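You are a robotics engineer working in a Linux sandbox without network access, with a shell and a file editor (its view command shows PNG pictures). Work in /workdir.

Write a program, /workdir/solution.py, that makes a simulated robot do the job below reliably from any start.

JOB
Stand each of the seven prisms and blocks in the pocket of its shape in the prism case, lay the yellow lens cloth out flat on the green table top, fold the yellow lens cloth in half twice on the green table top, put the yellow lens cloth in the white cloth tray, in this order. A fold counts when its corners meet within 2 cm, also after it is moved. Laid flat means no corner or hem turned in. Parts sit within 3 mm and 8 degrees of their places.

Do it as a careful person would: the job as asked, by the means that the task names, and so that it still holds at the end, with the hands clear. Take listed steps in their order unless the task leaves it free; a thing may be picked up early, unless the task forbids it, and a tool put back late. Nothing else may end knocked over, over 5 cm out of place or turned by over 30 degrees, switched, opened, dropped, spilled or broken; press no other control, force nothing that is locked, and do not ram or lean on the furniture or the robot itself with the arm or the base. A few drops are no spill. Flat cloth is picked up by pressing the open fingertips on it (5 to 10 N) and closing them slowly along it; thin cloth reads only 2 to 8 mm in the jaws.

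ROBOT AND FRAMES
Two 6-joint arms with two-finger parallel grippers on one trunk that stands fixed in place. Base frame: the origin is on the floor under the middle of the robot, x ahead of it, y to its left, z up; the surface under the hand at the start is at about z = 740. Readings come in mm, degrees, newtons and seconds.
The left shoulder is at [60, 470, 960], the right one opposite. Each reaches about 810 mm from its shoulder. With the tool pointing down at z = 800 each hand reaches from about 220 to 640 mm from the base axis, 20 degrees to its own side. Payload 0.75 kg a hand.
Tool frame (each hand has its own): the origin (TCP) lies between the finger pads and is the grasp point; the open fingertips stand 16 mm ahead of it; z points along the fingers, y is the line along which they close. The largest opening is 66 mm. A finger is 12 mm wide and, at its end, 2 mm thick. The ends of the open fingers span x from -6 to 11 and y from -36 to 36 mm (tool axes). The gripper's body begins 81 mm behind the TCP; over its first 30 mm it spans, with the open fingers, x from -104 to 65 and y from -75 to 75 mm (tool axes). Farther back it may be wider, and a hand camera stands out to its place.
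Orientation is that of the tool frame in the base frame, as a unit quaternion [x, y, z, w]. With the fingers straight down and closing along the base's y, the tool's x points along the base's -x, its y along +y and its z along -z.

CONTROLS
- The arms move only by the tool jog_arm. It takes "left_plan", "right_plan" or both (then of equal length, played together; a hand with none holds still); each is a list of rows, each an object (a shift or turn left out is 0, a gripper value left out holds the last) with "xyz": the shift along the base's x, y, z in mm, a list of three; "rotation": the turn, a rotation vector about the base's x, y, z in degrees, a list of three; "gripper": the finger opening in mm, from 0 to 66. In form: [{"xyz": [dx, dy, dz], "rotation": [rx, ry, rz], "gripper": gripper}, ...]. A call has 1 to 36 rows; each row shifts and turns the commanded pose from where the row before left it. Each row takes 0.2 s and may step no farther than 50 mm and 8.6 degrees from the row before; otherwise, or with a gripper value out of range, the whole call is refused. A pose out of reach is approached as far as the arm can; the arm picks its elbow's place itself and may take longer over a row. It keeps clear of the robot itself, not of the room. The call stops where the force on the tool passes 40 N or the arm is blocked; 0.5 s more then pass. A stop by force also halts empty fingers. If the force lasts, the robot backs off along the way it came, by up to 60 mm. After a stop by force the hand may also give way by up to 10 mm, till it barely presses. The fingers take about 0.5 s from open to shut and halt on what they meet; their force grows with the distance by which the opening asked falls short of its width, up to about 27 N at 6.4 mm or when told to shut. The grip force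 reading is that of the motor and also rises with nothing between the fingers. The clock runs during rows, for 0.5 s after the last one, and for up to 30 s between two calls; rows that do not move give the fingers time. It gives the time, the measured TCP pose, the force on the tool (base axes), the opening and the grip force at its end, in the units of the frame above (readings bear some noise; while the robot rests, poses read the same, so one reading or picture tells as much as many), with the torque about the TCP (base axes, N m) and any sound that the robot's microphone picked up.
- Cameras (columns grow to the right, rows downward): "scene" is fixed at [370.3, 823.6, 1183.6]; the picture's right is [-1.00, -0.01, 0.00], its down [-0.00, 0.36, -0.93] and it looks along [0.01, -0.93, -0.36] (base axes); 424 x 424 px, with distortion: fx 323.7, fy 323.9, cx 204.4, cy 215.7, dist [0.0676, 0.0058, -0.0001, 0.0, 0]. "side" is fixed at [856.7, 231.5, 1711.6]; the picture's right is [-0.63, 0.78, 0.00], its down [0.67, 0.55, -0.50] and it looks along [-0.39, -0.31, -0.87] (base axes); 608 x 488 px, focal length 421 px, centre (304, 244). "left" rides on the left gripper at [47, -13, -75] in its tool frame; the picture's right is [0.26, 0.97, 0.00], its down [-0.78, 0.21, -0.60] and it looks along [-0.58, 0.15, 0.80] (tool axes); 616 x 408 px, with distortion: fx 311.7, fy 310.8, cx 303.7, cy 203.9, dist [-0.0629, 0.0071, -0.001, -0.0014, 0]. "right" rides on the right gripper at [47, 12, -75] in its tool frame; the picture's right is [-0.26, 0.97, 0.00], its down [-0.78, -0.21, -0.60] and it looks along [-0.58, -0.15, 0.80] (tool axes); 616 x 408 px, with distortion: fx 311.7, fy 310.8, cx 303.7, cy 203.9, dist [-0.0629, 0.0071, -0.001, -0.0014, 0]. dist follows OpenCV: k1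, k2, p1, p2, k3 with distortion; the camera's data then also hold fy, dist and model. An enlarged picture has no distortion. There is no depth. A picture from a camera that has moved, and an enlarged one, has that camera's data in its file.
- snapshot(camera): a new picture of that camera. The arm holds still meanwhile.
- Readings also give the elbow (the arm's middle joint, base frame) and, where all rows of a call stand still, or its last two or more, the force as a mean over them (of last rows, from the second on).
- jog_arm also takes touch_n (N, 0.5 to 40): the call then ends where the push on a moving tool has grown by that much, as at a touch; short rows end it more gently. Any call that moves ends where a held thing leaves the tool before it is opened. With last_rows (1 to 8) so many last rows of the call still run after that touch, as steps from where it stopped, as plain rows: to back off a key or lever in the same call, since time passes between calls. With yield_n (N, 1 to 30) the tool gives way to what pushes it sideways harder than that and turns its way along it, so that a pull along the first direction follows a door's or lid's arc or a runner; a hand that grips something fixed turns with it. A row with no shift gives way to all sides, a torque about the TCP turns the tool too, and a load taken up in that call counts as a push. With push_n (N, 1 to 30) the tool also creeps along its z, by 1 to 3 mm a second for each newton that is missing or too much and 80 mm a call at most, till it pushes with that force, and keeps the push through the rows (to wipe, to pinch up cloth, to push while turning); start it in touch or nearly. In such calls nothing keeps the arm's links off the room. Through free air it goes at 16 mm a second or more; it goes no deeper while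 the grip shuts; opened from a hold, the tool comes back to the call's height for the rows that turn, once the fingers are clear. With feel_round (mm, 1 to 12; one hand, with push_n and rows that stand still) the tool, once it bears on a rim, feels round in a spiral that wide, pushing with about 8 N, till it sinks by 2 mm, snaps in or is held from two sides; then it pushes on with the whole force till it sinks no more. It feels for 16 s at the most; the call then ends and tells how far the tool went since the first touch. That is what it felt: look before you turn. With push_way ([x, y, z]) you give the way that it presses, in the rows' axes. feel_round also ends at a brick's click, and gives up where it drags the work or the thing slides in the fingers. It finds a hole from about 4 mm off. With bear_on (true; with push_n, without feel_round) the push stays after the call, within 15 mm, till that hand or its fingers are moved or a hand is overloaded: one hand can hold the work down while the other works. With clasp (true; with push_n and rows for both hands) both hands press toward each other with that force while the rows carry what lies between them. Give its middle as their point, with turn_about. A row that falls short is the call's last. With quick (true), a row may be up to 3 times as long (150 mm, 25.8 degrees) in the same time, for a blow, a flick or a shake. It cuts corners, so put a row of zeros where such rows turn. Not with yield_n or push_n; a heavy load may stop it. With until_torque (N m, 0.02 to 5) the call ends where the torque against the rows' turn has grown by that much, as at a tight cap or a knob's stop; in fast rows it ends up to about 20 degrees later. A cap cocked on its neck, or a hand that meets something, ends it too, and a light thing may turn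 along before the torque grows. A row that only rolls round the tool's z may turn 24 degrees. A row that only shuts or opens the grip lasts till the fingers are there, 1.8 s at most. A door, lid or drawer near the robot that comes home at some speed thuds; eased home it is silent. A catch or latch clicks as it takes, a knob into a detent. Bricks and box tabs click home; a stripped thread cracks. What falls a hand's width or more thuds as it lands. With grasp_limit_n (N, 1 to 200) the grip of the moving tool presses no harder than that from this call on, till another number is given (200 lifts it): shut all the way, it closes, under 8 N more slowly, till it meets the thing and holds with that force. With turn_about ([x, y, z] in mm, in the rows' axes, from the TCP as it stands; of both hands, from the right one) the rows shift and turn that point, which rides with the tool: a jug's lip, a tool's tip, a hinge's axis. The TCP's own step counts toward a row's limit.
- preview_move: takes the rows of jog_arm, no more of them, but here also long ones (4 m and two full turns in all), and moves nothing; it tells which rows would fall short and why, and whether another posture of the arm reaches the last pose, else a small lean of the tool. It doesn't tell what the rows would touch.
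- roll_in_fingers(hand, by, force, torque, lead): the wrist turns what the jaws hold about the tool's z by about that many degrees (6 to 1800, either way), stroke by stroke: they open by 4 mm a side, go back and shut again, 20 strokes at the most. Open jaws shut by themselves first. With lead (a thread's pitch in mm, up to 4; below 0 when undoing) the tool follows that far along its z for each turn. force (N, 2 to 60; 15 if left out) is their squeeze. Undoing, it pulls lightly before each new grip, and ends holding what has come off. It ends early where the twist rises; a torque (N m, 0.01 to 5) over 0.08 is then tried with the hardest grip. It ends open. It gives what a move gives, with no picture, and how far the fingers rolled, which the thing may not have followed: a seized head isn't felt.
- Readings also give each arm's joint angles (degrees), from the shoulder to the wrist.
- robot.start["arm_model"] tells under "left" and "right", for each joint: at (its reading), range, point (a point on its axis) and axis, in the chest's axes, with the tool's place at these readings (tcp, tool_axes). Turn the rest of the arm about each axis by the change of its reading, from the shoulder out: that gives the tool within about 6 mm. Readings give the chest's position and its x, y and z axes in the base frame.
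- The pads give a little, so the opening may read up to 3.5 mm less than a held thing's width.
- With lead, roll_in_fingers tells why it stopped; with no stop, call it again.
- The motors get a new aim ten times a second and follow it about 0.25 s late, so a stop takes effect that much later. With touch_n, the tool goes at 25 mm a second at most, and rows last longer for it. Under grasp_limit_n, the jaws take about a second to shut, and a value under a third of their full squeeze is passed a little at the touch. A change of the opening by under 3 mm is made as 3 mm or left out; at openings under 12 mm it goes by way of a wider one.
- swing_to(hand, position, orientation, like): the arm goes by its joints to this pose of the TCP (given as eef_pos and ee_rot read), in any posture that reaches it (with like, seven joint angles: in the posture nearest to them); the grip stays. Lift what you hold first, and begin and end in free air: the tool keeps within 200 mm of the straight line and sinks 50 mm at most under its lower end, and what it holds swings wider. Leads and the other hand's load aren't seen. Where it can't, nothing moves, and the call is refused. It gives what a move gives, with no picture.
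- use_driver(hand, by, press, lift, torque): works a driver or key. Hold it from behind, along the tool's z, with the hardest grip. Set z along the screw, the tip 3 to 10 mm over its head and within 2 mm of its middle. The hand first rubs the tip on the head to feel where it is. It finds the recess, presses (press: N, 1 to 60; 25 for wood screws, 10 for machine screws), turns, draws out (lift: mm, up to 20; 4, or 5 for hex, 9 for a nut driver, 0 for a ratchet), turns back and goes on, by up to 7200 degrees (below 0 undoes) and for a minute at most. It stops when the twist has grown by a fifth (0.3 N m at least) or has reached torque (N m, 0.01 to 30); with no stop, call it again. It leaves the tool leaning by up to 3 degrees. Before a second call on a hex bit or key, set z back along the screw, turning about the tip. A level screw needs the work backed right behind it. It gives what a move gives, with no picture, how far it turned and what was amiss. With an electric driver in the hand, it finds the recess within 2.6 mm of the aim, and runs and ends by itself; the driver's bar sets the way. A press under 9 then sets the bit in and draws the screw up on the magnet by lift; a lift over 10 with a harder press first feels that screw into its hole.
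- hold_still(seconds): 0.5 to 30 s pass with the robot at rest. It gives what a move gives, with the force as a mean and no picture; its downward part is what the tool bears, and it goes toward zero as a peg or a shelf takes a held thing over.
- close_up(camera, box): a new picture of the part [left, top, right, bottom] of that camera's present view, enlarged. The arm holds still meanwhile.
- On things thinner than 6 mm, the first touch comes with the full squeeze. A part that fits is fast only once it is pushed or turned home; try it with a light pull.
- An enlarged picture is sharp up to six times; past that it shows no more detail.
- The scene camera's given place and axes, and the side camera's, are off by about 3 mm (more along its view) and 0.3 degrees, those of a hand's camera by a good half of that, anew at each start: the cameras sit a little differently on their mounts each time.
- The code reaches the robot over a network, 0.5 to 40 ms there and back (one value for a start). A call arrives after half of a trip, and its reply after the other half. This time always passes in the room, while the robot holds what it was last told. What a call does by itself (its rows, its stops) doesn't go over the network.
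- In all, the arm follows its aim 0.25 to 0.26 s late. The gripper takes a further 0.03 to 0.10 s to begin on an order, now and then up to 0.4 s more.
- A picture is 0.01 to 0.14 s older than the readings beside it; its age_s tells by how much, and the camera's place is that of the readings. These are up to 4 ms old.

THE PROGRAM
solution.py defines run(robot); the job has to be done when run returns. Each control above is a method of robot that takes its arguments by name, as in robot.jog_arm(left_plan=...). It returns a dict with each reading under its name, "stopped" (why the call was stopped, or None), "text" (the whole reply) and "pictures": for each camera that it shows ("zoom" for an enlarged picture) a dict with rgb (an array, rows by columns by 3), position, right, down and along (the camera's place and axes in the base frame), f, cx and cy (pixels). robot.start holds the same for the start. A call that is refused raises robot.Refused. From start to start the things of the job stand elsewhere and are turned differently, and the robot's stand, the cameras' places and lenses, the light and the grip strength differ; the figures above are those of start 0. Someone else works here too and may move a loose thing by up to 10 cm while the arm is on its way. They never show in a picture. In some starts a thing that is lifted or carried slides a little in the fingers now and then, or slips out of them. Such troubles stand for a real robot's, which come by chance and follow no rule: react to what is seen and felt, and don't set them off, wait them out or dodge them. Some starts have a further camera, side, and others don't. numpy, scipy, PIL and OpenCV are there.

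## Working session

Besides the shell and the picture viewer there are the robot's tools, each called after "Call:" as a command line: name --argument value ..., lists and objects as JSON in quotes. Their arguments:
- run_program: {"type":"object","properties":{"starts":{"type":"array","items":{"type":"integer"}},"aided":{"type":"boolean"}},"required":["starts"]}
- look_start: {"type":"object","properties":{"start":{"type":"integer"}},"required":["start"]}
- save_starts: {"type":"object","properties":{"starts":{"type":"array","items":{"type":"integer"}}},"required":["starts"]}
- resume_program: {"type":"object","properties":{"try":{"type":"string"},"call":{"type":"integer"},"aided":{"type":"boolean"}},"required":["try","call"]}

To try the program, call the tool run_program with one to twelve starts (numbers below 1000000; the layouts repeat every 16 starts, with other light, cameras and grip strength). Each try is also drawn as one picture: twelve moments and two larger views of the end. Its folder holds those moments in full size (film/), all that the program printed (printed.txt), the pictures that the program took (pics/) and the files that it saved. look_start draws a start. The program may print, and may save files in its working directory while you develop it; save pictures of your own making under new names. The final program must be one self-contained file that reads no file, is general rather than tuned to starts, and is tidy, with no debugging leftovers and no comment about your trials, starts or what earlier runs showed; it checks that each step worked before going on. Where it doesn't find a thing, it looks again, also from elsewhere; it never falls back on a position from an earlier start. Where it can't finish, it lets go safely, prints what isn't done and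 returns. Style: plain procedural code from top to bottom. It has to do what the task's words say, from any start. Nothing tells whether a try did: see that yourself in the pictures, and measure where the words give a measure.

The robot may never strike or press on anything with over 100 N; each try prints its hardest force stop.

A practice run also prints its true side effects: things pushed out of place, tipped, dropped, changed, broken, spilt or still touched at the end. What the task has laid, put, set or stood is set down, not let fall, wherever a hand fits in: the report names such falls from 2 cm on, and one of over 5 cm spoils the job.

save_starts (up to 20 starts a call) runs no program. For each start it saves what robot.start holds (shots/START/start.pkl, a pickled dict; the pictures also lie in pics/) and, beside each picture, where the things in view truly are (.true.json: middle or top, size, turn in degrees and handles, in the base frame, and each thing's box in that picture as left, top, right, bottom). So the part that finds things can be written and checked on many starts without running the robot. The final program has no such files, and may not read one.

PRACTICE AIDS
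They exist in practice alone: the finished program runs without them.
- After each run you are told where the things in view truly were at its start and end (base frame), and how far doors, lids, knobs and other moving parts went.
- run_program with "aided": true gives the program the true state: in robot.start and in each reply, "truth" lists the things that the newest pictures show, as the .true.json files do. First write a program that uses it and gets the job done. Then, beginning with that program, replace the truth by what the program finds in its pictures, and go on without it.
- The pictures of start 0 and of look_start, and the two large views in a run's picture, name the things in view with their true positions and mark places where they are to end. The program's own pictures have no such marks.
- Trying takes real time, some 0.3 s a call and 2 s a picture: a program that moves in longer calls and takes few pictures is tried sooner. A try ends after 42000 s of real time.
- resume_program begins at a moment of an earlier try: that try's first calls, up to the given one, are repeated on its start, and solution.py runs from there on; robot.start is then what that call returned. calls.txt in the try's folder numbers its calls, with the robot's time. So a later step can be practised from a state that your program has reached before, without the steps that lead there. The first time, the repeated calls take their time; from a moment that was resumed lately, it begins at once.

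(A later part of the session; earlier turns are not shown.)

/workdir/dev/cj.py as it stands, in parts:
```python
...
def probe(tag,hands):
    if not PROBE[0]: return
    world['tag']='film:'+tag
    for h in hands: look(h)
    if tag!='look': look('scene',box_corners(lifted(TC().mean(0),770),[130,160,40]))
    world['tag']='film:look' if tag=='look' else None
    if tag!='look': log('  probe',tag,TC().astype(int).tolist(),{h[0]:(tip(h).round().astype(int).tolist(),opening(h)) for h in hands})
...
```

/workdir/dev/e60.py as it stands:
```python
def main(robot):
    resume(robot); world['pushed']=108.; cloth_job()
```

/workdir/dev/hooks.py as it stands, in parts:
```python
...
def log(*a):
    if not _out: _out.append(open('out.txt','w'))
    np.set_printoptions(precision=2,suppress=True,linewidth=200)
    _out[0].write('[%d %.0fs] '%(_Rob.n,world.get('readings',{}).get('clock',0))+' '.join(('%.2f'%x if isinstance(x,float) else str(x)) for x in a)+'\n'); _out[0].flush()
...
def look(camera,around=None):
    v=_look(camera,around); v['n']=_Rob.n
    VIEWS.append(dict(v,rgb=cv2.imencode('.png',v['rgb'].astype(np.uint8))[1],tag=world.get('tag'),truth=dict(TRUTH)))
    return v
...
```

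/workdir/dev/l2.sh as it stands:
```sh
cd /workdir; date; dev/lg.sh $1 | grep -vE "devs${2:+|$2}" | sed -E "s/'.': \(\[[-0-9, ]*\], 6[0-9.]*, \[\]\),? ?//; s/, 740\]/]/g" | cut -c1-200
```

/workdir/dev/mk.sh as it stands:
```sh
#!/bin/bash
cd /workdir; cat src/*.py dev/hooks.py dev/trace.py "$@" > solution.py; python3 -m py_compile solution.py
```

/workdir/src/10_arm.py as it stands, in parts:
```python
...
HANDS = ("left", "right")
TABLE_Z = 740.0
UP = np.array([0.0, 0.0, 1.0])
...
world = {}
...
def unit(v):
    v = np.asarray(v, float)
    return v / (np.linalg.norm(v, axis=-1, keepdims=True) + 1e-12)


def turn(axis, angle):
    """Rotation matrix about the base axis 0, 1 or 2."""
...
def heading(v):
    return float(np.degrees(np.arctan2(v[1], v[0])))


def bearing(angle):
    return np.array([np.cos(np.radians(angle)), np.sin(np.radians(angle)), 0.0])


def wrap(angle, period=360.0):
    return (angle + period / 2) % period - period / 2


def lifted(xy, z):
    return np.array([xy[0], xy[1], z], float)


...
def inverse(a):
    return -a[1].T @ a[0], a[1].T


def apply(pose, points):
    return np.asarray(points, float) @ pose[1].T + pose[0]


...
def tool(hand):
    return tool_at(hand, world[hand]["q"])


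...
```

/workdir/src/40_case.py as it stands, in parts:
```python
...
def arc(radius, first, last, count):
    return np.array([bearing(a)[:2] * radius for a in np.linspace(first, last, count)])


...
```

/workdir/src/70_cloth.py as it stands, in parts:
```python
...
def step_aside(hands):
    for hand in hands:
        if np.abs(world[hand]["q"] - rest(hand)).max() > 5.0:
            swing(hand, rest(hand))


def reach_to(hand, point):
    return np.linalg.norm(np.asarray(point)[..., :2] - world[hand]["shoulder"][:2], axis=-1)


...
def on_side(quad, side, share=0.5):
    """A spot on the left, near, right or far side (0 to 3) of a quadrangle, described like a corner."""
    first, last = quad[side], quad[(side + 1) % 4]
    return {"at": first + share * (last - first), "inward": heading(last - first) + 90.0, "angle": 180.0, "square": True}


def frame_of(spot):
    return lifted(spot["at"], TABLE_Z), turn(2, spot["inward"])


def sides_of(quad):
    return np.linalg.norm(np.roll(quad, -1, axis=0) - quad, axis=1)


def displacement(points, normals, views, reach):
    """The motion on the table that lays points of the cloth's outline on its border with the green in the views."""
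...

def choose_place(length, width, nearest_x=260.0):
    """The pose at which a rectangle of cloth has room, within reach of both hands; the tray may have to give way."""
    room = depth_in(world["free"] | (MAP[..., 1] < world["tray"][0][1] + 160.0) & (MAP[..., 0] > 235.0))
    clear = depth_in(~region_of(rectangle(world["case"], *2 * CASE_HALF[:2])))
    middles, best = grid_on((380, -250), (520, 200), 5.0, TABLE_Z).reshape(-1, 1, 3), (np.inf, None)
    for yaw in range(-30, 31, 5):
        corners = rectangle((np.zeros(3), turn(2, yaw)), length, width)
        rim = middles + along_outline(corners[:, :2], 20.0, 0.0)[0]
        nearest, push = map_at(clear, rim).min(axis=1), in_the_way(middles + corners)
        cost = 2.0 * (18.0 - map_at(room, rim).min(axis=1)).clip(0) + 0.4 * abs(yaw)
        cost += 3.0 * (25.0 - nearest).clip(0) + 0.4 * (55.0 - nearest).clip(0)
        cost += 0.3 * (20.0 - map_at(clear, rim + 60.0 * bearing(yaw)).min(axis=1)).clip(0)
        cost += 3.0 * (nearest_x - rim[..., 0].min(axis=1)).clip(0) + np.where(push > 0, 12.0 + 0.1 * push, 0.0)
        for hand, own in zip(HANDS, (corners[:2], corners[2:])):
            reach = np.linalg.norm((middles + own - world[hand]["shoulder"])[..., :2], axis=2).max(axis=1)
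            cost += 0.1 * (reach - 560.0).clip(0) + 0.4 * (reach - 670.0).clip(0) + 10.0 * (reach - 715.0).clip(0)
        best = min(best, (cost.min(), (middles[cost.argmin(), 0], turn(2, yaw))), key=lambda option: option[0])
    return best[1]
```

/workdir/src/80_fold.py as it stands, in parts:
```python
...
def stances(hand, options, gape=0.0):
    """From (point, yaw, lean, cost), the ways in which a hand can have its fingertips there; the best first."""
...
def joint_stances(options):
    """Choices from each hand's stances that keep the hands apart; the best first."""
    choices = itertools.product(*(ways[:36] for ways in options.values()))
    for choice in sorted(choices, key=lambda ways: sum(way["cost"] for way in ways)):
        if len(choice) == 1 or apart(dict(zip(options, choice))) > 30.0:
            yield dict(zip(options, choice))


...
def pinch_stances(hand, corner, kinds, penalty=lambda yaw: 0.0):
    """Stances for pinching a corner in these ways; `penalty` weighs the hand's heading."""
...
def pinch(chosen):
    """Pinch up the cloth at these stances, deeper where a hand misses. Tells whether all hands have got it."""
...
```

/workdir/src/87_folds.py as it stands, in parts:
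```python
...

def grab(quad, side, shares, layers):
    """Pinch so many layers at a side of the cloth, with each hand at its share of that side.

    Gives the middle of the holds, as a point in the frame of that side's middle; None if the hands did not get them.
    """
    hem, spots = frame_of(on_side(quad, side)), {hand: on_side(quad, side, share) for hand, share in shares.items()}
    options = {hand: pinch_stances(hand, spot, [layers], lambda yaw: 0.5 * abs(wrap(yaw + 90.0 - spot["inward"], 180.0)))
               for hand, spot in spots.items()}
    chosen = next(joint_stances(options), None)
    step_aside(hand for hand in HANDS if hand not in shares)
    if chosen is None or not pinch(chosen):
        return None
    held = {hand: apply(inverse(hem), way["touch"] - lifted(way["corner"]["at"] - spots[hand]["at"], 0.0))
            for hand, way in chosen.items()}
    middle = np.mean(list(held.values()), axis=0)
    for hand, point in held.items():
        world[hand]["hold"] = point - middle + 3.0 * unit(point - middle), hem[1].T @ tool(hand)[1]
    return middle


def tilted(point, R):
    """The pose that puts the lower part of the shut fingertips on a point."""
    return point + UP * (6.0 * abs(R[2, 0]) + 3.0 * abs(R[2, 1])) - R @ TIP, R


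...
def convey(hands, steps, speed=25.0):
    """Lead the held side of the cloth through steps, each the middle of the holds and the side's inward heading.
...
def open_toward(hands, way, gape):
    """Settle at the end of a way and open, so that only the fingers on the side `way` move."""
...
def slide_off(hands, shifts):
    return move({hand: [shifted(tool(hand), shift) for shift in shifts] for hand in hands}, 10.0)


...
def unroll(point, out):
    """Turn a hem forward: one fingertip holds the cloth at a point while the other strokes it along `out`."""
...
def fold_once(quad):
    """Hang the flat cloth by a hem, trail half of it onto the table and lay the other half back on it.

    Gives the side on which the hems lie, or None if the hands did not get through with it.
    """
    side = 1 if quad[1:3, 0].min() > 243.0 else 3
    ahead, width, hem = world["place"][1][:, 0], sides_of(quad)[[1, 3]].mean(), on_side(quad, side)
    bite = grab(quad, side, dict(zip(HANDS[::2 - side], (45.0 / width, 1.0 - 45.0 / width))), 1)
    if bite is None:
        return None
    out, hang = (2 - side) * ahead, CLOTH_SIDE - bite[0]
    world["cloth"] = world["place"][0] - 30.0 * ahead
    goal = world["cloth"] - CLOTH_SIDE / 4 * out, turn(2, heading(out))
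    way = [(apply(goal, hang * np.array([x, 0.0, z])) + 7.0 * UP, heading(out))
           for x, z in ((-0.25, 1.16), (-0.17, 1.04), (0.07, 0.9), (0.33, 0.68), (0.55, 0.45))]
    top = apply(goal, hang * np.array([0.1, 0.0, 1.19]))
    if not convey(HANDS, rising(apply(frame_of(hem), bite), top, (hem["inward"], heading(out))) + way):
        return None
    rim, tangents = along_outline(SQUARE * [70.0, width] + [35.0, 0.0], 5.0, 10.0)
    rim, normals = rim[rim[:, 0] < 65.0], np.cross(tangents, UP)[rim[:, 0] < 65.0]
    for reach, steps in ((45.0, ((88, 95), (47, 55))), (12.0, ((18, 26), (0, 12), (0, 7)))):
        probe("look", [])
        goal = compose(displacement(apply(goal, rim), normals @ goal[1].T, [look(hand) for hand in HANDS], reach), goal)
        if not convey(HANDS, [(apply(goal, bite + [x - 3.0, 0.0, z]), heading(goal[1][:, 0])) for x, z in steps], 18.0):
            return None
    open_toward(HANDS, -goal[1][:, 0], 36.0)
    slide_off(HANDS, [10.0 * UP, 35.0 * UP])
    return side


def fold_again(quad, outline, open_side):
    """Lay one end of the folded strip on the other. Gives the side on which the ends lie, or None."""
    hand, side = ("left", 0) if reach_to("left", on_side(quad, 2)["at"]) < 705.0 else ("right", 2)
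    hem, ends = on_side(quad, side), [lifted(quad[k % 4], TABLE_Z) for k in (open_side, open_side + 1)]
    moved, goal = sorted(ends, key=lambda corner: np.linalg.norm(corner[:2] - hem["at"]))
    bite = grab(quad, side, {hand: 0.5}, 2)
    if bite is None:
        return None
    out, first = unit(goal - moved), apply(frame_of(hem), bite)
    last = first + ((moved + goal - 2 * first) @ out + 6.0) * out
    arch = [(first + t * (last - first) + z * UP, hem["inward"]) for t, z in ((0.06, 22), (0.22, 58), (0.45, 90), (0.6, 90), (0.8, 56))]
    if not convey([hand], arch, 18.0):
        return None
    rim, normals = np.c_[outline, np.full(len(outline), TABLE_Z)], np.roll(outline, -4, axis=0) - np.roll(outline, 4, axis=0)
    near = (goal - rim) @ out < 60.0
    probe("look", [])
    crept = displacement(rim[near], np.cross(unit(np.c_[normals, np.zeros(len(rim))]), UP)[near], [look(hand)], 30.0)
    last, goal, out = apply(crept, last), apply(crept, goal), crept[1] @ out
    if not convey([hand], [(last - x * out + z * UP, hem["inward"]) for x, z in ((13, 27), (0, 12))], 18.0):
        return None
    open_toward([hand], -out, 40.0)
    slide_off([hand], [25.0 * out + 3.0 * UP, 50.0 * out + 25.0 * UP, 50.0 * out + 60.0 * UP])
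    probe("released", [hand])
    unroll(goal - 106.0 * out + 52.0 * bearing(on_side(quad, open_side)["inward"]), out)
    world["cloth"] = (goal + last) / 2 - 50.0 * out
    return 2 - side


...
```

```bash
cd /workdir && cat src/80_fold.py src/90_start.py
```

```text
# ---------------------------------------------------------------- handling the cloth

TIP = np.array([0.0, 0.0, 16.0])
# Ways to pinch a corner. A nip and a scrape have one fingertip on the cloth and plough the corner up to it with the
# other; the wider scrape takes all layers. Their tries, in order: the opening, how far inside the corner its middle
# lies, and how much lower the outer fingertip is, to stay on the table.
CLOTH_PINCHES = {"nip": [(32.0, 9.0, 1.0), (36.0, 14.0, 1.0), (32.0, 23.0, 0.0)],
                 1: [(40.0, 13.0, 0.7), (44.0, 17.0, 1.1), (40.0, 27.0, 0.0)],
                 2: [(50.0, 14.0, 1.5), (52.0, 15.0, 1.9), (54.0, 19.0, 1.2)],
                 4: [(54.0, 16.0, 1.9), (58.0, 19.0, 2.2), (60.0, 22.0, 1.5)]}


def tip(hand):
    return apply(tool(hand), TIP)


def tip_pose(point, yaw, lean):
    """The pose that puts the lower part of the fingertips on a point."""
    R = pointing(yaw, lean)
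    return point + UP * 6.0 * abs(R[2, 0]) + np.clip(lean / 6.0, -4.0, 4.0) * bearing(yaw) - R @ TIP, R


def effort(hand, pose):
    """Joints for a pose and how awkward they are; (None, inf) out of reach."""
    q = posture_for(hand, pose)
    if q is None:
        return None, np.inf
    beyond = np.array([q[1] - 60.0, 48.0 - q[2], abs(q[3]), 40.0 - q[4], abs(q[5]) - 100.0]).clip(0)
    return q, beyond @ [2.0, 1.5, 0.1, 1.0, 0.3]


def arm_points(hand, q):
    """Points on a hand's body and its forearm."""
    pose, (_, elbow, wrist) = tool_at(hand, q), chain(hand, q)
    forearm = [box_corners(point, [25.0] * 3) for point in np.linspace(wrist, elbow, 6)]
    return np.concatenate([apply(pose, BODY_CORNERS), apply(pose, BODY[:, 0]), [apply(pose, TIP)], *forearm])


def apart(ways):
    """How much room both hands leave each other in these stances."""
    for hand, way in ways.items():
        if "points" not in way:
            way["points"] = arm_points(hand, way["q"])
    return min(clearance(ways[a]["pose"], ways[a]["gape"], ways[b]["points"]) for a, b in (HANDS, HANDS[::-1]))


def things():
    """Points on the tray's rim, on the case and on the prisms."""
    rim = along_outline(SQUARE * TRAY_SIDE, 6.0, 0.0)[0]
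    return np.concatenate([apply(world["tray"], rim + z * UP) for z in (8.0, TRAY_HEIGHT - 3.0)] + [obstacles(None)])


def stances(hand, options, gape=0.0):
    """From (point, yaw, lean, cost), the ways in which a hand can have its fingertips there; the best first."""
    ways, points = [], things()
    for point, yaw, lean, cost in options:
        pose = tip_pose(point, yaw, lean)
        q, awkward = effort(hand, pose)
        if q is not None:
            room = clearance(pose, gape, points[np.abs(points - pose[0]).max(axis=1) < 170.0])
            cost += awkward + 0.25 * abs(lean - 15.0) + 3.0 * max(0.0, 14.0 - room)
            if room > 4.0:
                ways.append({"cost": cost, "point": point, "yaw": yaw, "lean": lean, "gape": gape, "pose": pose, "q": q})
    return sorted(ways, key=lambda way: way["cost"])


def joint_stances(options):
    """Choices from each hand's stances that keep the hands apart; the best first."""
    choices = itertools.product(*(ways[:36] for ways in options.values()))
    for choice in sorted(choices, key=lambda ways: sum(way["cost"] for way in ways)):
        if len(choice) == 1 or apart(dict(zip(options, choice))) > 30.0:
            yield dict(zip(options, choice))


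def closing_way(corner, yaw):
    """The heading from the outer finger to the inner one."""
    return corner["inward"] + wrap(yaw + 90.0 - corner["inward"], 180.0)


def pinch_point(corner, depth):
    return lifted(corner["at"], TABLE_Z) + depth * bearing(corner["inward"])


def hover_joints(hand, way):
    """Joints that hold a hand over its stance, so that its camera has the spot in plain view; None out of reach."""
    for back, rise in ((35.0, 70.0), (15.0, 55.0), (0.0, 40.0)):
        point = way["point"] + rise * UP - (back + 0.85 * rise * np.tan(np.radians(way["lean"]))) * bearing(way["yaw"])
        q = joints_for(hand, tip_pose(point, way["yaw"], way["lean"]), way["q"], 0.5)
        if q is not None:
            return q
    return None


def pinch_stances(hand, corner, kinds, penalty=lambda yaw: 0.0):
    """Stances for pinching a corner in these ways; `penalty` weighs the hand's heading."""
    found = []
    for kind in kinds:
        gape, depth, drop = CLOTH_PINCHES[kind][0]
        spread = (-20, -10, 0, 10, 20) if corner.get("square") else range(-45, 46, 15)
        options = [(pinch_point(corner, depth), yaw, lean, 0.1 * abs(off) + penalty(yaw))
                   for off, side, lean in itertools.product(spread, (-90, 90), (-30, -15, 0, 15, 30, 40, 47))
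                   for yaw in [wrap(corner["inward"] + off + side)]]
        for way in stances(hand, options, gape)[:45]:
            way.update(kind=kind, corner=corner, hover=hover_joints(hand, way))
            way["cost"] += effort(hand, pinch_pose(way, -6.0, drop))[1] - effort(hand, way["pose"])[1]
            found += [way] * bool(way["hover"] is not None and way["cost"] < np.inf)
    return sorted(found, key=lambda way: way["cost"])


def has_cloth(hand):
    return 0.8 < opening(hand) < 14.0


def sharpened(corner, view):
    """A corner as a close view shows it, but no farther off, as a raised one seems to be; None if it is not there."""
    cloth, _, seen = chart([view])
    outline = outline_of(cloth) if cloth.any() else np.zeros((0, 2))
    outline = outline[(np.linalg.norm(outline - corner["at"], axis=1) < 28.0) & (map_at(depth_in(seen), outline) > 3.0)]
    if len(outline) < 8:
        return None
    away = np.linalg.norm(outline - corner["at"], axis=1)
    depth = outline @ bearing(corner["inward"])[:2] + 0.2 * away if corner["angle"] < 140.0 else away
    found, sight = outline[depth.argmin()], unit(corner["at"] - view["pose"][0][:2])
    if corner.get("square"):
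        inward = bearing(corner["inward"])[:2]
        off = np.median((outline - corner["at"]) @ inward)
        return dict(corner, at=corner["at"] + np.clip(off, -5.0, 5.0) * inward) if abs(off) < 13.0 else None
    return dict(corner, at=found - max(0.0, (found - corner["at"]) @ sight - 3.0) * sight)


def inspect(chosen):
    """Take the hands over their stances, and give the corners as seen from there; None if one is not found."""
    swing_all({hand: way["hover"] for hand, way in chosen.items()}, TABLE_Z + 65.0)
    corners = {hand: sharpened(way["corner"], look(hand)) for hand, way in chosen.items()}
    return None if None in corners.values() else corners


def roll_for(way, drop, gape):
    """The turn that makes the outer fingertip lower than the inner one by `drop`."""
    return np.degrees(drop / np.maximum(gape, 14.0))[..., None] * bearing(closing_way(way["corner"], way["yaw"]) - 90.0)


def pinch_pose(way, height, drop):
    """A stance's pose at a height, rolled so that the outer fingertip is the lower one."""
    position, R = tip_pose(way["point"] + height * UP, way["yaw"], way["lean"])
    rolled = to_matrix(roll_for(way, drop, way["gape"])) @ R
    return position + (R - rolled) @ TIP + way["gape"] / 2 * abs(rolled[2, 1]) * UP, rolled


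def press_and_close(chosen):
    """Press the open fingertips on the cloth's corners and close them slowly."""
    def poses(height):
        return {hand: pinch_pose(way, height, way["drop"]) for hand, way in chosen.items()}

    high = {hand: shifted(pose, -0.5 * chosen[hand]["lean"] * bearing(chosen[hand]["yaw"])) for hand, pose in poses(42.0).items()}
    move({hand: [high[hand], pose] for hand, pose in poses(13.0).items()}, 15.0, {hand: way["gape"] for hand, way in chosen.items()})
    settle(poses(8.0), 1.5, 2)
    if max(gap(tool(hand), pose)[0] for hand, pose in poses(8.0).items()) > 15.0:
        return
    move({hand: [pose] for hand, pose in poses(-2.0).items()}, 4.0)
    for hand, way in chosen.items():
        way["touch"] = lifted(tip(hand), TABLE_Z) + opening(hand) / 2 * bearing(closing_way(way["corner"], way["yaw"]))
    for _ in range(5):
        plans, rows = {}, int(max(opening(hand) for hand in chosen) / 4.0) + 1
        for hand, way in chosen.items():
            left = opening(hand) * (opening(hand) > 6.0)
            step = left / rows / 2 * bearing(closing_way(way["corner"], way["yaw"]))
            gapes = np.linspace(left, 0.0, rows + 1)
            plans[hand + "_plan"] = [{"gripper": left}] + [
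                {"gripper": float(gape), "xyz": step.tolist(), "rotation": roll.tolist()}
                for gape, roll in zip(gapes[1:], np.diff(roll_for(way, way["drop"], gapes), axis=0))] + [{}, {}]
        reply = take_readings(world["robot"].jog_arm(push_n=7.0, push_way=[0, 0, -1], **plans))
        if not reply["stopped"] and all(opening(hand) < 6.0 or reply[hand + "_gripper_force"] > 12.0 for hand in chosen):
            break
    if any(opening(hand) > 3.5 and world["readings"][hand + "_gripper_force"] < 12.0 for hand in chosen):
        log("EARLY", opening("left"), opening("right"))
        set_grips({hand: 0.0 for hand in chosen}, 3)


def release(hands, gape=24.0):
    """Open the fingers a little and lift them off the cloth."""
    set_grips({hand: gape for hand in hands}, 3)
    move({hand: [shifted(tool(hand), 25.0 * UP - 25.0 * tool(hand)[1][:, 2])] for hand in hands}, 10.0)


def pinch(chosen):
    """Pinch up the cloth at these stances, deeper where a hand misses. Tells whether all hands have got it."""
    empty = dict(chosen)
    for attempt in range(3):
        corners = inspect(empty)
        if corners is None:
            break
        for hand, way in empty.items():
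            gape, depth, drop = CLOTH_PINCHES[way["kind"]][attempt]
            way.update(corner=corners[hand], point=pinch_point(corners[hand], depth), gape=gape, depth=depth, drop=drop)
            world[hand]["stance"] = way
        press_and_close(empty)
        empty = {hand: way for hand, way in empty.items() if not has_cloth(hand) or opening(hand) < 1.25}
        if not empty:
            return True
        release(empty)
    if len(empty) < len(chosen):
        release([hand for hand in chosen if hand not in empty])
    return False


def plan_way(ways, yaws, start):
    """Poses that lead the fingertips through points, near the headings wished for, with the hands leaning as their
    reach needs. Gives them and the last stances, or None."""
    poses, last = {hand: [] for hand in ways}, start
    for k in range(len(next(iter(ways.values())))):
        choices = {}
        for hand, way in ways.items():
            yaw, lean, most = last[hand]["yaw"], last[hand]["lean"], min(47.0 + 0.4 * (way[k][2] - TABLE_Z), 85.0)
            choices[hand] = stances(hand, [
                (way[k], yaw + spin, min(lean + tilt, most), 0.15 * (abs(spin) + abs(tilt)) + 0.4 * abs(wrap(yaw + spin - yaws[hand][k])))
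                for spin in (-80, -50, -30, -15, -5, 0, 5, 15, 30, 50, 80) for tilt in (-40, -25, -10, 0, 10, 25, 40)
                if -36.0 < lean + tilt <= most + 10.0])
        last = next(joint_stances(choices), None)
        if last is None:
            return None
        for hand, way in last.items():
            poses[hand].append(way["pose"])
    return poses, last


def lead(ways, yaws, speed=25.0):
    """Lead the fingertips through points. Tells whether they got through, still holding the cloth."""
    plan = plan_way(ways, yaws, {hand: world[hand]["stance"] for hand in ways})
    if plan is None or not all(has_cloth(hand) for hand in ways):
        return False
    for hand in ways:
        world[hand]["stance"] = plan[1][hand]
    return move(plan[0], speed) and all(has_cloth(hand) for hand in ways)


def bar():
    """Middle, heading from right to left, and length of the line between the fingertips of both hands."""
    line = tip("left") - tip("right")
    return (tip("left") + tip("right")) / 2, heading(line), np.linalg.norm(line)


def lead_bar(steps, speed=25.0):
    """Lead the line between the fingertips through steps like those of bar(); the hands turn with it."""
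    ways = {hand: [middle + side * length * bearing(angle) for middle, angle, length in steps]
            for hand, side in zip(HANDS, (0.5, -0.5))}
    return lead(ways, {hand: [angle + world[hand]["to bar"] for _, angle, _ in steps] for hand in HANDS}, speed)


def stretch(middle, angle, length, most):
    """Draw the hands apart till the cloth holds them back. Gives the length at which it is just taut."""
    while length < most and lead_bar([(middle, angle, length + 9.0)], 10.0):
        length += 9.0
        taut = bar()[2]
        if taut < length - 6.0:
            lead_bar([(middle, angle, 2 * taut - length - 6.0)], 10.0)
            return taut - 6.0
    return length


def draping(end, out, hang, room=np.inf):
    """The fingertips' way down that trails a hanging cloth onto the table, to lie from `end` along `out`."""
    steps = hang * np.array([(1.34, 1.2), (1.22, 1.03), (0.97, 0.88), (0.6, 0.55), (0.25, 0.2), (0.08, 0.04), (0, 0)])
    return [np.maximum(end + min(x, room) * out + (z + 7.0) * UP, [205.0, -np.inf, 0.0]) for x, z in steps]


def lay_down(end, out, across, hang, most=0.0, slack=6.0):
    """Lift the cloth by both hands, draw it taut up to the length `most`, and trail it onto the table.

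    Gives the distance between the hands, or None if it went wrong.
    """
    (middle, angle, length), way = bar(), draping(end, out, hang)
    for hand in HANDS:
        world[hand]["to bar"] = world[hand]["stance"]["yaw"] - angle
    top = lifted(end + 0.7 * hang * out, way[0][2])
    rise = [(lifted(middle + t * (top - middle), TABLE_Z + z * (top[2] - TABLE_Z)), angle + t * wrap(across - angle),
             length - slack) for t, z in ((0.0, 0.15), (0.05, 0.4), (0.2, 0.7), (0.45, 0.9), (0.7, 1.0), (1.0, 1.0))]
    if not lead_bar(rise):
        return None
    length = stretch(top, across, length - slack, most)
    return length if lead_bar([(point, across, length) for point in way]) else None


def trail(hand, way, yaws):
    """Lift the cloth by one hand till it hangs free, and trail it down this way. Tells whether it went well."""
    first = tip(hand)
    rise = [lifted(first + t * (way[0] - first), TABLE_Z + z * (way[0][2] - TABLE_Z))
            for t, z in ((0.0, 0.13), (0.0, 0.4), (0.1, 0.65), (0.3, 0.9), (0.7, 1.0))]
    return lead({hand: rise + way}, {hand: np.interp(range(len(rise + way)), (1, len(rise)), yaws)})


def trail_across(hand, place):
    """Trail the cloth along a free strip of the table that both hands reach. Gives its direction, or None."""
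    blocked, lanes, shoulder = cKDTree(things()[things()[:, 0] > 200.0, :2]), [], world[hand]["shoulder"]
    for angle, x, y in itertools.product(range(0, 360, 15), (-30, 0, 30, 60), range(-90, 91, 30)):
        out = bearing(angle)
        lane = place[0] + [x, y, 0.0] + np.outer(np.linspace(-190.0, 190.0, 17), out)
        cost = (130.0 - blocked.query(lane[:, :2])[0].min()).clip(0) + 4.0 * (265.0 - lane[:, 0].min()).clip(0)
        reach = np.linalg.norm([(lane[0] - shoulder)[:2], (draping(lane[0], out, 360.0)[0] - shoulder)[:2]], axis=1)
        cost += 1.5 * (reach - [680.0, 720.0]).clip(0).sum() + 0.3 * abs(lane[8, 1]) + 0.3 * abs(abs(out[1]) * 100.0 - 70.0)
        lanes.append((cost, lane[0], out))
    for _, end, out in sorted(lanes, key=lambda lane: lane[0])[:12:2]:
        if trail(hand, draping(end, out, 360.0), [heading(end - shoulder)] * 2):
            return out
    return None


def put_down(place):
    """Set down whatever the hands still hold, and let go of it."""
    holding = [hand for hand in HANDS if has_cloth(hand)]
    if holding and tip(holding[-1])[2] > TABLE_Z + 30.0:
        hand = max(holding, key=opening)
        other, holding = HANDS[hand == "left"], [hand]
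        release([other], 66.0)
        swing(other, rest(other))
        if trail_across(hand, place) is None and has_cloth(hand):
            outward = heading(place[0] - world[hand]["shoulder"])
            low = stances(hand, [(place[0] + 20.0 * UP - back * bearing(outward), outward, lean, back)
                                 for lean in (0, 15, 30, 45) for back in (0.0, 60.0, 120.0)])
            if low:
                swing(hand, low[0]["q"], TABLE_Z + 200.0, 25.0)
    if holding:
        release(holding)


def push_tray(distance):
    """Slide the tray along its own side, to the right or (below zero) back, with the open right fingers."""
    way = -world["tray"][1][:, 1] * np.sign(distance)
    first, last = (lifted(world["tray"][0] + (travel - TRAY_SIDE / 2) * way, TABLE_Z + 8.0) for travel in (-28.0, abs(distance) - 11.0))
    for lean, side in itertools.product((0, 15, -15, 30), (0, 180)):
        poses = [tip_pose(point, heading(way) + side, lean) for point in (first + 60.0 * UP, first, last, last - 15.0 * way + 60.0 * UP)]
        joints = [posture_for("right", pose) for pose in poses]
        if all(q is not None for q in joints) and np.ptp(joints, axis=0).max() < 60.0:
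            return swing("right", joints[0], grip=60.0) and all(move({"right": [pose]}, 10.0) for pose in poses[1:])
    return False


# ---------------------------------------------------------------- the job

def wake_up(robot):
    start = robot.start
    world.update(robot=robot, sightings=[], stay=0, case=None, loose={}, seated={}, missed=[],
                 lenses={camera: as_view(picture) for camera, picture in start["pictures"].items()})
    for hand in HANDS:
        shoulder = np.array(start["arm_model"][hand]["point"][1]) + [0.0, 0.0, start["chest position"][2]]
        world[hand] = {"shoulder": shoulder, "calibration": np.zeros(len(CALIBRATION_SPREAD)), "slack": np.zeros(6)}
        world[hand]["q"] = read_joints(hand, start)
        world[hand]["mount"] = compose(inverse(tool(hand)), world["lenses"][hand]["pose"])
    take_readings(start)
```

```bash
cd /workdir && python3 - <<'EOF'
import re
p='src/87_folds.py'; s=open(p).read()

old=s[s.index('def grab('):s.index('def tilted(')]
new='''def side_stances(quad, side, shares, layers):
    """Stances for pinching so many layers at a side of the cloth, each hand at its share of that side; or None."""
    spots = {hand: on_side(quad, side, share) for hand, share in shares.items()}
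    return next(joint_stances({
        hand: pinch_stances(hand, spot, [layers], lambda yaw: 0.5 * abs(wrap(yaw + 90.0 - spot["inward"], 180.0)))
        for hand, spot in spots.items()}), None)


def cost_of(chosen):
    return np.inf if chosen is None else sum(way["cost"] for way in chosen.values())


def grab(chosen, hem):
    """Pinch a side of the cloth at these stances.

    Gives the middle of the holds, as a point in the frame of the spot `hem`; None if the hands did not get them.
    """
    if chosen is None:
        return None
    spots = {hand: way["corner"]["at"] for hand, way in chosen.items()}
    step_aside(hand for hand in HANDS if hand not in chosen)
    if not pinch(chosen):
        return None
    held = {hand: apply(inverse(frame_of(hem)), way["touch"] - lifted(way["corner"]["at"] - spots[hand], 0.0))
            for hand, way in chosen.items()}
    middle = np.mean(list(held.values()), axis=0)
    for hand, point in held.items():
        world[hand]["hold"] = point - middle + 3.0 * unit(point - middle), frame_of(hem)[1].T @ tool(hand)[1]
    return middle


'''
s=s.replace(old,new)

s=s.replace('''    side = 1 if quad[1:3, 0].min() > 243.0 else 3
    ahead, width, hem = world["place"][1][:, 0], sides_of(quad)[[1, 3]].mean(), on_side(quad, side)
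    bite = grab(quad, side, dict(zip(HANDS[::2 - side], (45.0 / width, 1.0 - 45.0 / width))), 1)
''','''    ahead, width = world["place"][1][:, 0], sides_of(quad)[[1, 3]].mean()
    options = {side: side_stances(quad, side, dict(zip(HANDS[::2 - side], (45.0 / width, 1.0 - 45.0 / width))), 1)
               for side in (1, 3)}
    side = min(options, key=lambda side: cost_of(options[side]) + 8.0 * side)
    log("fold once", side, [cost_of(c) for c in options.values()], quad.round().tolist())
    hem = on_side(quad, side)
    bite = grab(options[side], hem)
''')

old=s[s.index('def fold_again('):]
new='''def arc(first, last, angles):
    """Points of the upright half circle from one point of the table to another."""
    middle, half = (first + last) / 2, (last - first) / 2
    return [middle - x * half + (0.95 * z * np.linalg.norm(half) + 9.0) * UP for x, z, _ in map(bearing, angles)]


def fold_again(quad, outline, open_side):
    """Lay one end of the folded strip on the other. Gives the side on which the ends lie, or None."""
    hand, side = ("left", 0) if reach_to("left", on_side(quad, 2)["at"]) < 705.0 else ("right", 2)
    hem, ends = on_side(quad, side), [lifted(quad[k % 4], TABLE_Z) for k in (open_side, open_side + 1)]
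    moved, goal = sorted(ends, key=lambda corner: np.linalg.norm(corner[:2] - hem["at"]))
    bite = grab(side_stances(quad, side, {hand: 0.5}, 2), hem)
    if bite is None:
        return None
    out, first = unit(goal - moved), apply(frame_of(hem), bite)
    last = first + ((moved + goal - 2 * first) @ out + 4.0) * out
    rim, tangents = np.c_[outline, np.full(len(outline), TABLE_Z)], np.roll(outline, -4, axis=0) - np.roll(outline, 4, axis=0)
    near = (goal - rim) @ out < 60.0
    rim, normals = rim[near], np.cross(unit(np.c_[tangents, np.zeros(len(rim))]), UP)[near]
    for reach, angles in ((30.0, (12, 30, 50, 70, 90, 110, 130)), (14.0, (145, 160)), (0.0, (170, 180))):
        if not convey([hand], [(point, hem["inward"]) for point in arc(first, last, angles)], 18.0):
            return None
        if reach:
            probe("look", [])
            crept = displacement(rim, normals, [look(hand)], reach)
            first, last, goal, rim = (apply(crept, points) for points in (first, last, goal, rim))
            out, normals = crept[1] @ out, normals @ crept[1].T
    open_toward([hand], -out, 40.0)
    slide_off([hand], [25.0 * out + 3.0 * UP, 50.0 * out + 25.0 * UP, 50.0 * out + 60.0 * UP])
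    probe("released", [hand])
    unroll(goal - 106.0 * out + 52.0 * bearing(on_side(quad, open_side)["inward"]), out)
    world["cloth"] = (goal + last) / 2 - 50.0 * out
    return 2 - side


def stow(quad, side):
    """Lift the packet by all its layers at the side on which the ends lie, and lay it into the tray."""
    tray, hem, length = world["tray"], on_side(quad, side), sides_of(quad)[[1, 3]].mean()
    bite = grab(side_stances(quad, side, {"right": 0.5}, 4), hem)
    if bite is None:
        return False
    inward = hem["inward"] + wrap(heading(tray[1][:, 0]) - hem["inward"], 90.0)
    goal, hang = (tray[0] - length / 2 * bearing(inward), turn(2, inward)), length - bite[0]
    first, last = apply(frame_of(hem), bite), apply(goal, bite)
    up, down = (arc(point, point + 2 * hang * bearing(angle), (12, 30, 50, 70))
                for point, angle in ((first, hem["inward"]), (last, inward)))
    if not convey(["right"], [(point, hem["inward"]) for point in up[:2]], 15.0):
        return False
    probe("lifted", ["right"])
    over = [lifted(point[-1], TABLE_Z + hang + 62.0) for point in (up, down)]
    steps = [(point, hem["inward"]) for point in up[2:] + over[:1]] + [(over[1], inward)]
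    if not convey(["right"], steps, 18.0):
        return False
    probe("over", ["right"])
    if not convey(["right"], [(point, inward) for point in down[::-1] + [last + 8.0 * UP]], 15.0):
        return False
    open_toward(["right"], -goal[1][:, 0], 40.0)
    slide_off(["right"], [15.0 * UP, 50.0 * UP])
    world["cloth"] = tray[0]
    return True
'''
s=s.replace(old,new)
open(p,'w').write(s)
p='src/80_fold.py'; s=open(p).read()
s=s.replace('4: [(54.0, 16.0, 1.9), (58.0, 19.0, 2.2), (60.0, 22.0, 1.5)]','4: [(58.0, 19.0, 1.9), (62.0, 22.0, 2.2), (62.0, 24.0, 1.5)]')
open(p,'w').write(s)
p='src/70_cloth.py'; s=open(p).read()
s=s.replace('nearest_x=260.0','nearest_x=275.0')
open(p,'w').write(s)
EOF
cat dev/hooks.py dev/trace.py dev/lg.sh; head -c 600 dev/_b69.py; grep -n "" runs/069_start37/calls.txt | sed -n 130,145p | cut -c1-150; cat dev/blobs.py
```

```text
# ================= DEV HOOKS (not in the final program)
import pickle as _pk, time as _tm, traceback as _tb
VERBOSE=False; _out=[]; VIEWS=[]; MOVES=[]; TRUTH={}
def log(*a):
    if not _out: _out.append(open('out.txt','w'))
    np.set_printoptions(precision=2,suppress=True,linewidth=200)
    _out[0].write('[%d %.0fs] '%(_Rob.n,world.get('readings',{}).get('clock',0))+' '.join(('%.2f'%x if isinstance(x,float) else str(x)) for x in a)+'\n'); _out[0].flush()
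class _Rob:
    n=0
    def __init__(s,r): s.r=r; s.start=r.start; s.Refused=r.Refused; s.note(r.start)
    def note(s,o):
        for t in o.get('truth') or []: TRUTH[t['name']]=t
    def __getattr__(s,name):
        def f(**k):
            o=getattr(s.r,name)(**k); _Rob.n+=1; s.note(o)
            if o.get('stopped'): log('STOPPED',name,o['stopped'][:150])
            if k.get('push_n') and VERBOSE: log('TEXT',o['text'][:900].replace('\n',' | '))
            for key in o:
                if 'short' in key: log('SHORT',key,str(o[key])[:150])
            return o
        return f
_look=look
def look(camera,around=None):
    v=_look(camera,around); v['n']=_Rob.n
    VIEWS.append(dict(v,rgb=cv2.imencode('.png',v['rgb'].astype(np.uint8))[1],tag=world.get('tag'),truth=dict(TRUTH)))
    return v
_follow=follow
def follow(paths,grips=None,**o):
    before={h:(world[h]['q'].copy(),world[h]['slack'].copy()) for h in paths}
    r=_follow(paths,grips,**o)
    for h in paths: MOVES.append((h,before[h],np.array(paths[h]),world[h]['q'].copy(),r,o))
    return r
def dump():
    _pk.dump(dict(views=VIEWS,moves=MOVES,world={k:v for k,v in world.items() if k not in('robot','readings')},truth=TRUTH,ckpt=CKPT),open('log.pkl','wb'))
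def dev_run(robot,fn):
    try: fn(_Rob(robot))
    except Exception: log(_tb.format_exc()); print("EXC",_tb.format_exc()[-200:])
    finally: log('cpu',_tm.process_time()); dump()
CKPT={}
def checkpoint(name):
    w={k:v for k,v in world.items() if k not in('robot','surveyed','lenses')}
    w['readings']={k:v for k,v in w['readings'].items() if k not in('pictures','truth')}
    w['lenses']={c:dict(v,rgb=v['rgb'].shape) for c,v in world['lenses'].items()}
    CKPT[name]=(_Rob.n,_pk.dumps(w)); log('CHECKPOINT',name,_Rob.n)
def restore(robot,blob):
    import base64,zlib
    n,b=_pk.loads(zlib.decompress(base64.b64decode(blob))); world.update(_pk.loads(b)); _Rob.n=n; world['robot']=robot
    for v in world['lenses'].values(): v['rgb']=np.zeros(v['rgb'],np.float32)
def _short(x):
    if isinstance(x,tuple) and len(x)==2 and isinstance(x[0],np.ndarray) and x[0].shape==(3,) and getattr(x[1],'shape',0)==(3,3):
        return '<%s tilt%.0f yaw%.0f>'%(np.round(x[0],1).tolist(),np.degrees(np.arccos(np.clip(x[1][2,2],-1,1))),heading(x[1][:,0]))
    if isinstance(x,(tuple,list)): return '('+', '.join(_short(y) for y in x[:6])+')'
    if isinstance(x,dict): return 'view' if 'rgb' in x else '{'+', '.join(k[:6]+':'+_short(v) for k,v in x.items())+'}'
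    if isinstance(x,np.ndarray): return str(np.round(x,1).tolist()) if x.size<13 else 'arr'+str(x.shape)
    if isinstance(x,(float,np.floating)): return '%.2f'%x
    return str(x)[:40]
_depth=[0]
def trace(*names,args=3):
    for n in names:
        def mk(n,f):
            def g(*a,**k):
                _depth[0]+=1
                try: r=f(*a,**k)
                finally: _depth[0]-=1
                log('  '*_depth[0]+n,_short(a[:args]),'->',_short(r),'open %.1f %.1f'%(opening('left'),opening('right')))
                return r
            return g
        globals()[n]=mk(n,globals()[n])
#!/bin/bash
cd /workdir; for r in "$@"; do echo "== $r"; grep -vE "inspect|CHECK|stretch|SEE|pinch \(\)|cpu" runs/$r/out.txt | cut -c1-230 | sed -E 's/\.0+\b//g; s/np.float64//g; s/; the commanded pose.*//; s/\], \[/|/g'; done
BLOBS={(256.1, 83.2, 1135.0, 261.9, -182.2, 1137.1): 'eJztnAc81P8fx21FQ9FeNFWSHa3vJyqhFGlKunRWOA6F/pW2pKGuvYd+1a+hZZT6nKI90CKSTaXSLir/G/Rr0J277/d8rj7Px///w9dnvN7v5+e+d0ZCFWzOmjfaoiATqrBexVaGx1yWdkRDfw839wAPHzd/lhNLm3tFwZ3mM4MVoeBFdw1gRcj6sSJa+gR6+wbrOrswmHRd70CvAA8ak0kLZkU0cmbSXRg+/gHMQJcA1jpWhCJvJCtC2WcGf8g6lo3MEpaF7HTWMpY9S9tG1kZpCctdJUJxRkCwL507Rc7VlLU8jP9Z+QjZgSxbW1vrSg68/9jIBLCmL7fQa5oZtuYxuzNIpGXvHqI3EETtyuo94ZYdGBDvcvRM625g6ofTn+g7x4Msm84lpp9kAYszjVMCgzaD5d7QvRE3hHuT7yO05CzK74JM6KzEab2uj+4IWpoX3dRb2RhshfmN37W6AIM26BVuWbwAppZ9aiCrsIngL+pC86fXsKg8f9HWu/pMS32f3pataXo262oTQ3ae0iSHivtMXqIaZt130:130 231.5 s jog_arm
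131:131 233.3 s jog_arm
132:132 234.7 s jog_arm
133:133 236.3 s jog_arm
134:134 237.8 s jog_arm
135:135 239.2 s jog_arm
136:136 240.9 s jog_arm
137:137 244.2 s jog_arm
138:138 244.2 s snapshot
139:139 244.2 s snapshot
140:140 247.4 s jog_arm
141:141 250.1 s jog_arm
142:142 250.1 s snapshot
143:143 252.2 s jog_arm
144:144 253.1 s jog_arm
145:145 254.0 s jog_arm
# blobs.py ckpt run... : several checkpoints, told apart by clock and pose
import sys,pickle,zlib,base64
B={}
for r in sys.argv[2:]:
    c=pickle.load(open(f'/workdir/runs/{r}/log.pkl','rb'))['ckpt'][sys.argv[1]]; w=pickle.loads(c[1])['readings']
    B[tuple(map(float,list(w['left_eef_pos'])+list(w['right_eef_pos'])))]=base64.b64encode(zlib.compress(pickle.dumps(c))).decode(); print(r,'call',c[0])
open('/workdir/dev/_blob.py','w').write('BLOBS=%r\n'%B+'''
def resume(robot):
    s=robot.start
    if 'left_eef_pos' not in s: s=robot.hold_still(seconds=0.5)
    key=np.r_[s['left_eef_pos'],s['right_eef_pos']]
    restore(robot,BLOBS[min(BLOBS,key=lambda k:np.abs(np.array(k)-key).sum())])
''')
```

```bash
cd /workdir && dev/mk.sh dev/_b42.py dev/cj.py dev/e60.py
```

```text
(no output)
```

Call:
resume_program --try "042_start37" --call 86 --aided true

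```text
start 37: the program ran to its end; ended at 385 s after 140 calls; force stops 0; side effects: none; picture: runs/071_start37/film.png
truly, at the start (base frame, mm): prism case middle [575.0, 342.0, 749.0], turned 96.0 degrees; triangular prism middle [302.0, 299.0, 761.0], turned -60.0 degrees; half round block middle [307.0, 475.0, 761.0], turned -98.0 degrees; right angle prism middle [348.0, 543.0, 758.0], turned 105.0 degrees; oblong block middle [300.0, 366.0, 761.0], turned -161.0 degrees; round rod lens middle [375.0, 251.0, 753.0], turned -180.0 degrees; splitter cube middle [413.0, 430.0, 758.0], turned -81.0 degrees; trapezoid prism middle [366.0, 344.0, 761.0], turned -5.0 degrees; yellow lens cloth middle [595.0, -212.0, 760.0], its own corners [[570.0, -127.0, 741.0], [598.0, -208.0, 740.0], [661.0, -331.0, 741.0], [571.0, -242.0, 765.0]], 19% lying open; green table top top [635.0, 350.0, 740.0], turned -90.0 degrees; white cloth tray inside top [394.0, -195.0, 743.0], turned -98.0 degrees; black pad middle [335.0, 400.0, 743.0], turned -90.0 degrees; white cloth tray middle [394.0, -195.0, 752.0], turned -98.0 degrees
truly, at the end (base frame, mm): prism case middle [575.0, 342.0, 749.0], turned 96.0 degrees; triangular prism middle [302.0, 299.0, 761.0], turned -60.0 degrees; half round block middle [307.0, 475.0, 761.0], turned -98.0 degrees; right angle prism middle [348.0, 543.0, 758.0], turned 105.0 degrees; oblong block middle [300.0, 366.0, 761.0], turned -161.0 degrees; round rod lens middle [375.0, 251.0, 753.0], turned -180.0 degrees; splitter cube middle [413.0, 430.0, 758.0], turned -81.0 degrees; trapezoid prism middle [366.0, 344.0, 761.0], turned -5.0 degrees; yellow lens cloth middle [382.0, -204.0, 752.0], its own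 corners [[479.0, -146.0, 745.0], [400.0, -144.0, 744.0], [462.0, -180.0, 745.0], [473.0, -144.0, 745.0]], 26% lying open; green table top top [635.0, 350.0, 740.0], turned -90.0 degrees; white cloth tray inside top [396.0, -201.0, 743.0], turned -100.0 degrees; white cloth tray middle [396.0, -201.0, 752.0], turned -100.0 degrees
None
```

```bash
cd /workdir && ls runs | tail -2; dev/l2.sh 071_start37
```

```text
070_start37
071_start37
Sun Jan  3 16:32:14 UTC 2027
== 071_start37
[89 164s] fold once 3 [(69.1014529897799), (2.755385170128234)] [[533, 150|247, 137|251, -147|536, -140]]
[97 176s] PINCH r 1 13 off 0 lean 15 ang 180 r 605 k3 d39 z10 open 1.90 touch [30. -3.] pin [21. -4.]
[97 176s] PINCH l 1 13 off 0 lean 15 ang 180 r 599 k2 d42 z13 open 2.10 touch [33.  3.] pin [26.  6.]
[97 176s]   grab () -> [31.2, -0.2, 0] open 2.1 1.9
[100 185s]    displacement [22.61 -4.17 -0.85] 70 85 0.64
[100 185s]    true [[475, -148, 741|474, 143, 741|316, 139, 858|317, -138, 856]]
[103 187s]    displacement [-0.07 -0.54 -0.12] 47 85 0.49
[103 187s]    true [[477, -149, 741|473, 143, 741|412, 134, 792|410, -141, 794]]
[109 191s]   probe down [[482, -150, 741|473, 143, 741|467, 131, 746|465, -140, 751]] {'l': ([437, 95, 748], 1.9), 'r': ([437, -104, 748], 1.7)}
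[111 195s] fold_once () -> 3 open 35.7 35.9
[114 198s] RES fold1 max 292 ['2/1: -3 -10 +1', '3/0: -12 +7 +4']
[114 198s] MEASURES [142. 293. 143. 294.] 6
[139 242s] RES creased1 max 291 ['2/1: -3 -10 +1', '3/0: -12 +8 +4']
[139 242s] MEASURES [144. 289. 142. 292.] 4
[147 257s] PINCH r 2 14 off 0 lean 0 ang 180 r 469 k3 d69 z5 open 3.10 touch [38.  1.] pin [40. -6.]
[147 257s]   grab () -> [37.7, 1, 0] open 65.7 3.1
[149 262s]    displacement [-1.69  3.47  1.02] 49 127 0.54
[149 262s]    true [[434, 21, 801|475, 145, 741|471, 135, 742|441, 24, 824]]
[151 264s]    displacement [-1.81  0.75 -0.15] 37 127 0.51
[151 264s]    true [[446, 70, 762|475, 145, 741|472, 136, 742|448, 66, 786]]
[154 265s]   probe down [[460, 86, 759|475, 145, 741|472, 133, 749|457, 91, 761]] {'r': ([391, 111, 751], 2.9)}
[157 267s]   probe released [[468, 81, 756|468, 137, 741|467, 126, 748|464, 87, 759]] {'r': ([388, 103, 752], 39.7)}
[163 279s]   probe pressed [[478, 76, 753|469, 133, 741|466, 124, 742|475, 81, 759]] {'l': ([415, 37, 742], 1.9)}
[166 283s]   probe opened [[472, 102, 762|469, 154, 741|467, 146, 742|472, 114, 770]] {'l': ([413, 63, 743], 63.8)}
[167 285s] fold_again () -> 0 open 63.8 40.3
[170 288s] RES fold2 max 34 ['1/0: +3 -27 -2', '2/0: +2 -34 -1', '2/1: -1 -7 +1', '3/0: -2 -1 -2', '3/1: -5 +26 +0', '3/2: -4 +33 -1']
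[170 288s] MEASURES [146. 159. 149. 155.] 4
[186 316s] RES creased2 max 34 ['1/0: +4 -27 -2', '2/0: +3 -34 -1', '2/1: -1 -7 +1', '3/0: -2 -1 -2', '3/1: -6 +26 +0', '3/2: -5 +33 -1']
[186 316s] MEASURES [148. 156. 148. 156.] 5
[192 331s] drag () -> None open 39.9 65.9
[195 334s] RES creased2 max 35 ['1/0: +4 -27 -2', '2/0: +3 -35 -1', '2/1: -1 -8 +1', '3/0: -2 -1 -2', '3/1: -6 +26 +0', '3/2: -5 +34 -1']
[195 334s] MEASURES [147. 156. 148. 155.] 4
[202 349s] PINCH r 4 19 off 0 lean 15 ang 180 r 586 k3 d74 z0 open 4.40 touch [45.  5.] pin [36.  7.]
[202 349s]   grab () -> [45.1, 4.8, 0] open 65.7 4.4
[205 351s]   probe lifted [[435, 1, 812|450, 1, 741|441, -13, 786|427, 2, 797]] {'r': ([385, -44, 792], 4.2)}
[208 357s]   probe over [[431, -317, 925|380, -254, 751|429, -346, 896|422, -314, 908]] {'r': ([367, -347, 910], 3.8)}
[213 362s]   probe down [[448, -245, 765|380, -245, 745|442, -279, 745|435, -243, 745]] {'r': ([380, -270, 754], 3.8)}
[215 366s] stow () -> True open 65.7 39.5
[217 369s] RES stowed max 77 ['1/0: -77 +0 +0', '2/0: -14 -36 +0', '2/1: +63 -36 +0', '3/0: -7 +1 +0', '3/1: +70 +1 +0', '3/2: +7 +37 +0']
[217 369s] MEASURES [135. 153. 150. 130.] 10
[217 369s] FAILED None
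[223 382s] push_tray () -> True open 65.7 59.4
[226 385s] pushed 4.13
[226 385s] RES end max 79 ['1/0: -79 +2 -1', '2/0: -17 -34 +0', '2/1: +62 -36 +1', '3/0: -6 +2 +0', '3/1: +73 +0 +1', '3/2: +11 +36 +0']
```

```bash
cd /workdir && cat dev/fl.py && python3 dev/fl.py 071_start37 5 400
```

```text
# fl.py run cols width [crop y0 y1 fractions]: film frames
exec(open('/workdir/dev/off.py').read())
import os; os.path.exists("/workdir/v/a.png") and os.remove("/workdir/v/a.png")
L=load(sys.argv[1]); ims=[]; a,b=(float(sys.argv[4]),float(sys.argv[5])) if len(sys.argv)>5 else (0,1)
for v in L['views']:
    if str(v['tag']).startswith('film:') and (len(sys.argv)<7 or int(sys.argv[6])<=v['n']<=int(sys.argv[7])):
        d=dec(v); im=d['rgb']; im=np.ascontiguousarray((im*170/np.percentile(im,85)).clip(0,255).astype(np.uint8))
        for k,p in enumerate(v['truth']['yellow lens cloth']['own_corners']):
            u=project(d,np.array(p,float))
            if np.abs(u).max()<3000: cv2.circle(im,(int(u[0]),int(u[1])),2,(255,0,0),-1)
        im=np.ascontiguousarray(im[int(a*len(im)):int(b*len(im))]); cv2.putText(im,'%d %s'%(v['n'],v['tag'][5:]),(3,20),0,.7,(255,0,255),2); ims.append(im)
show(ims,int(sys.argv[2]),int(sys.argv[3]))
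```

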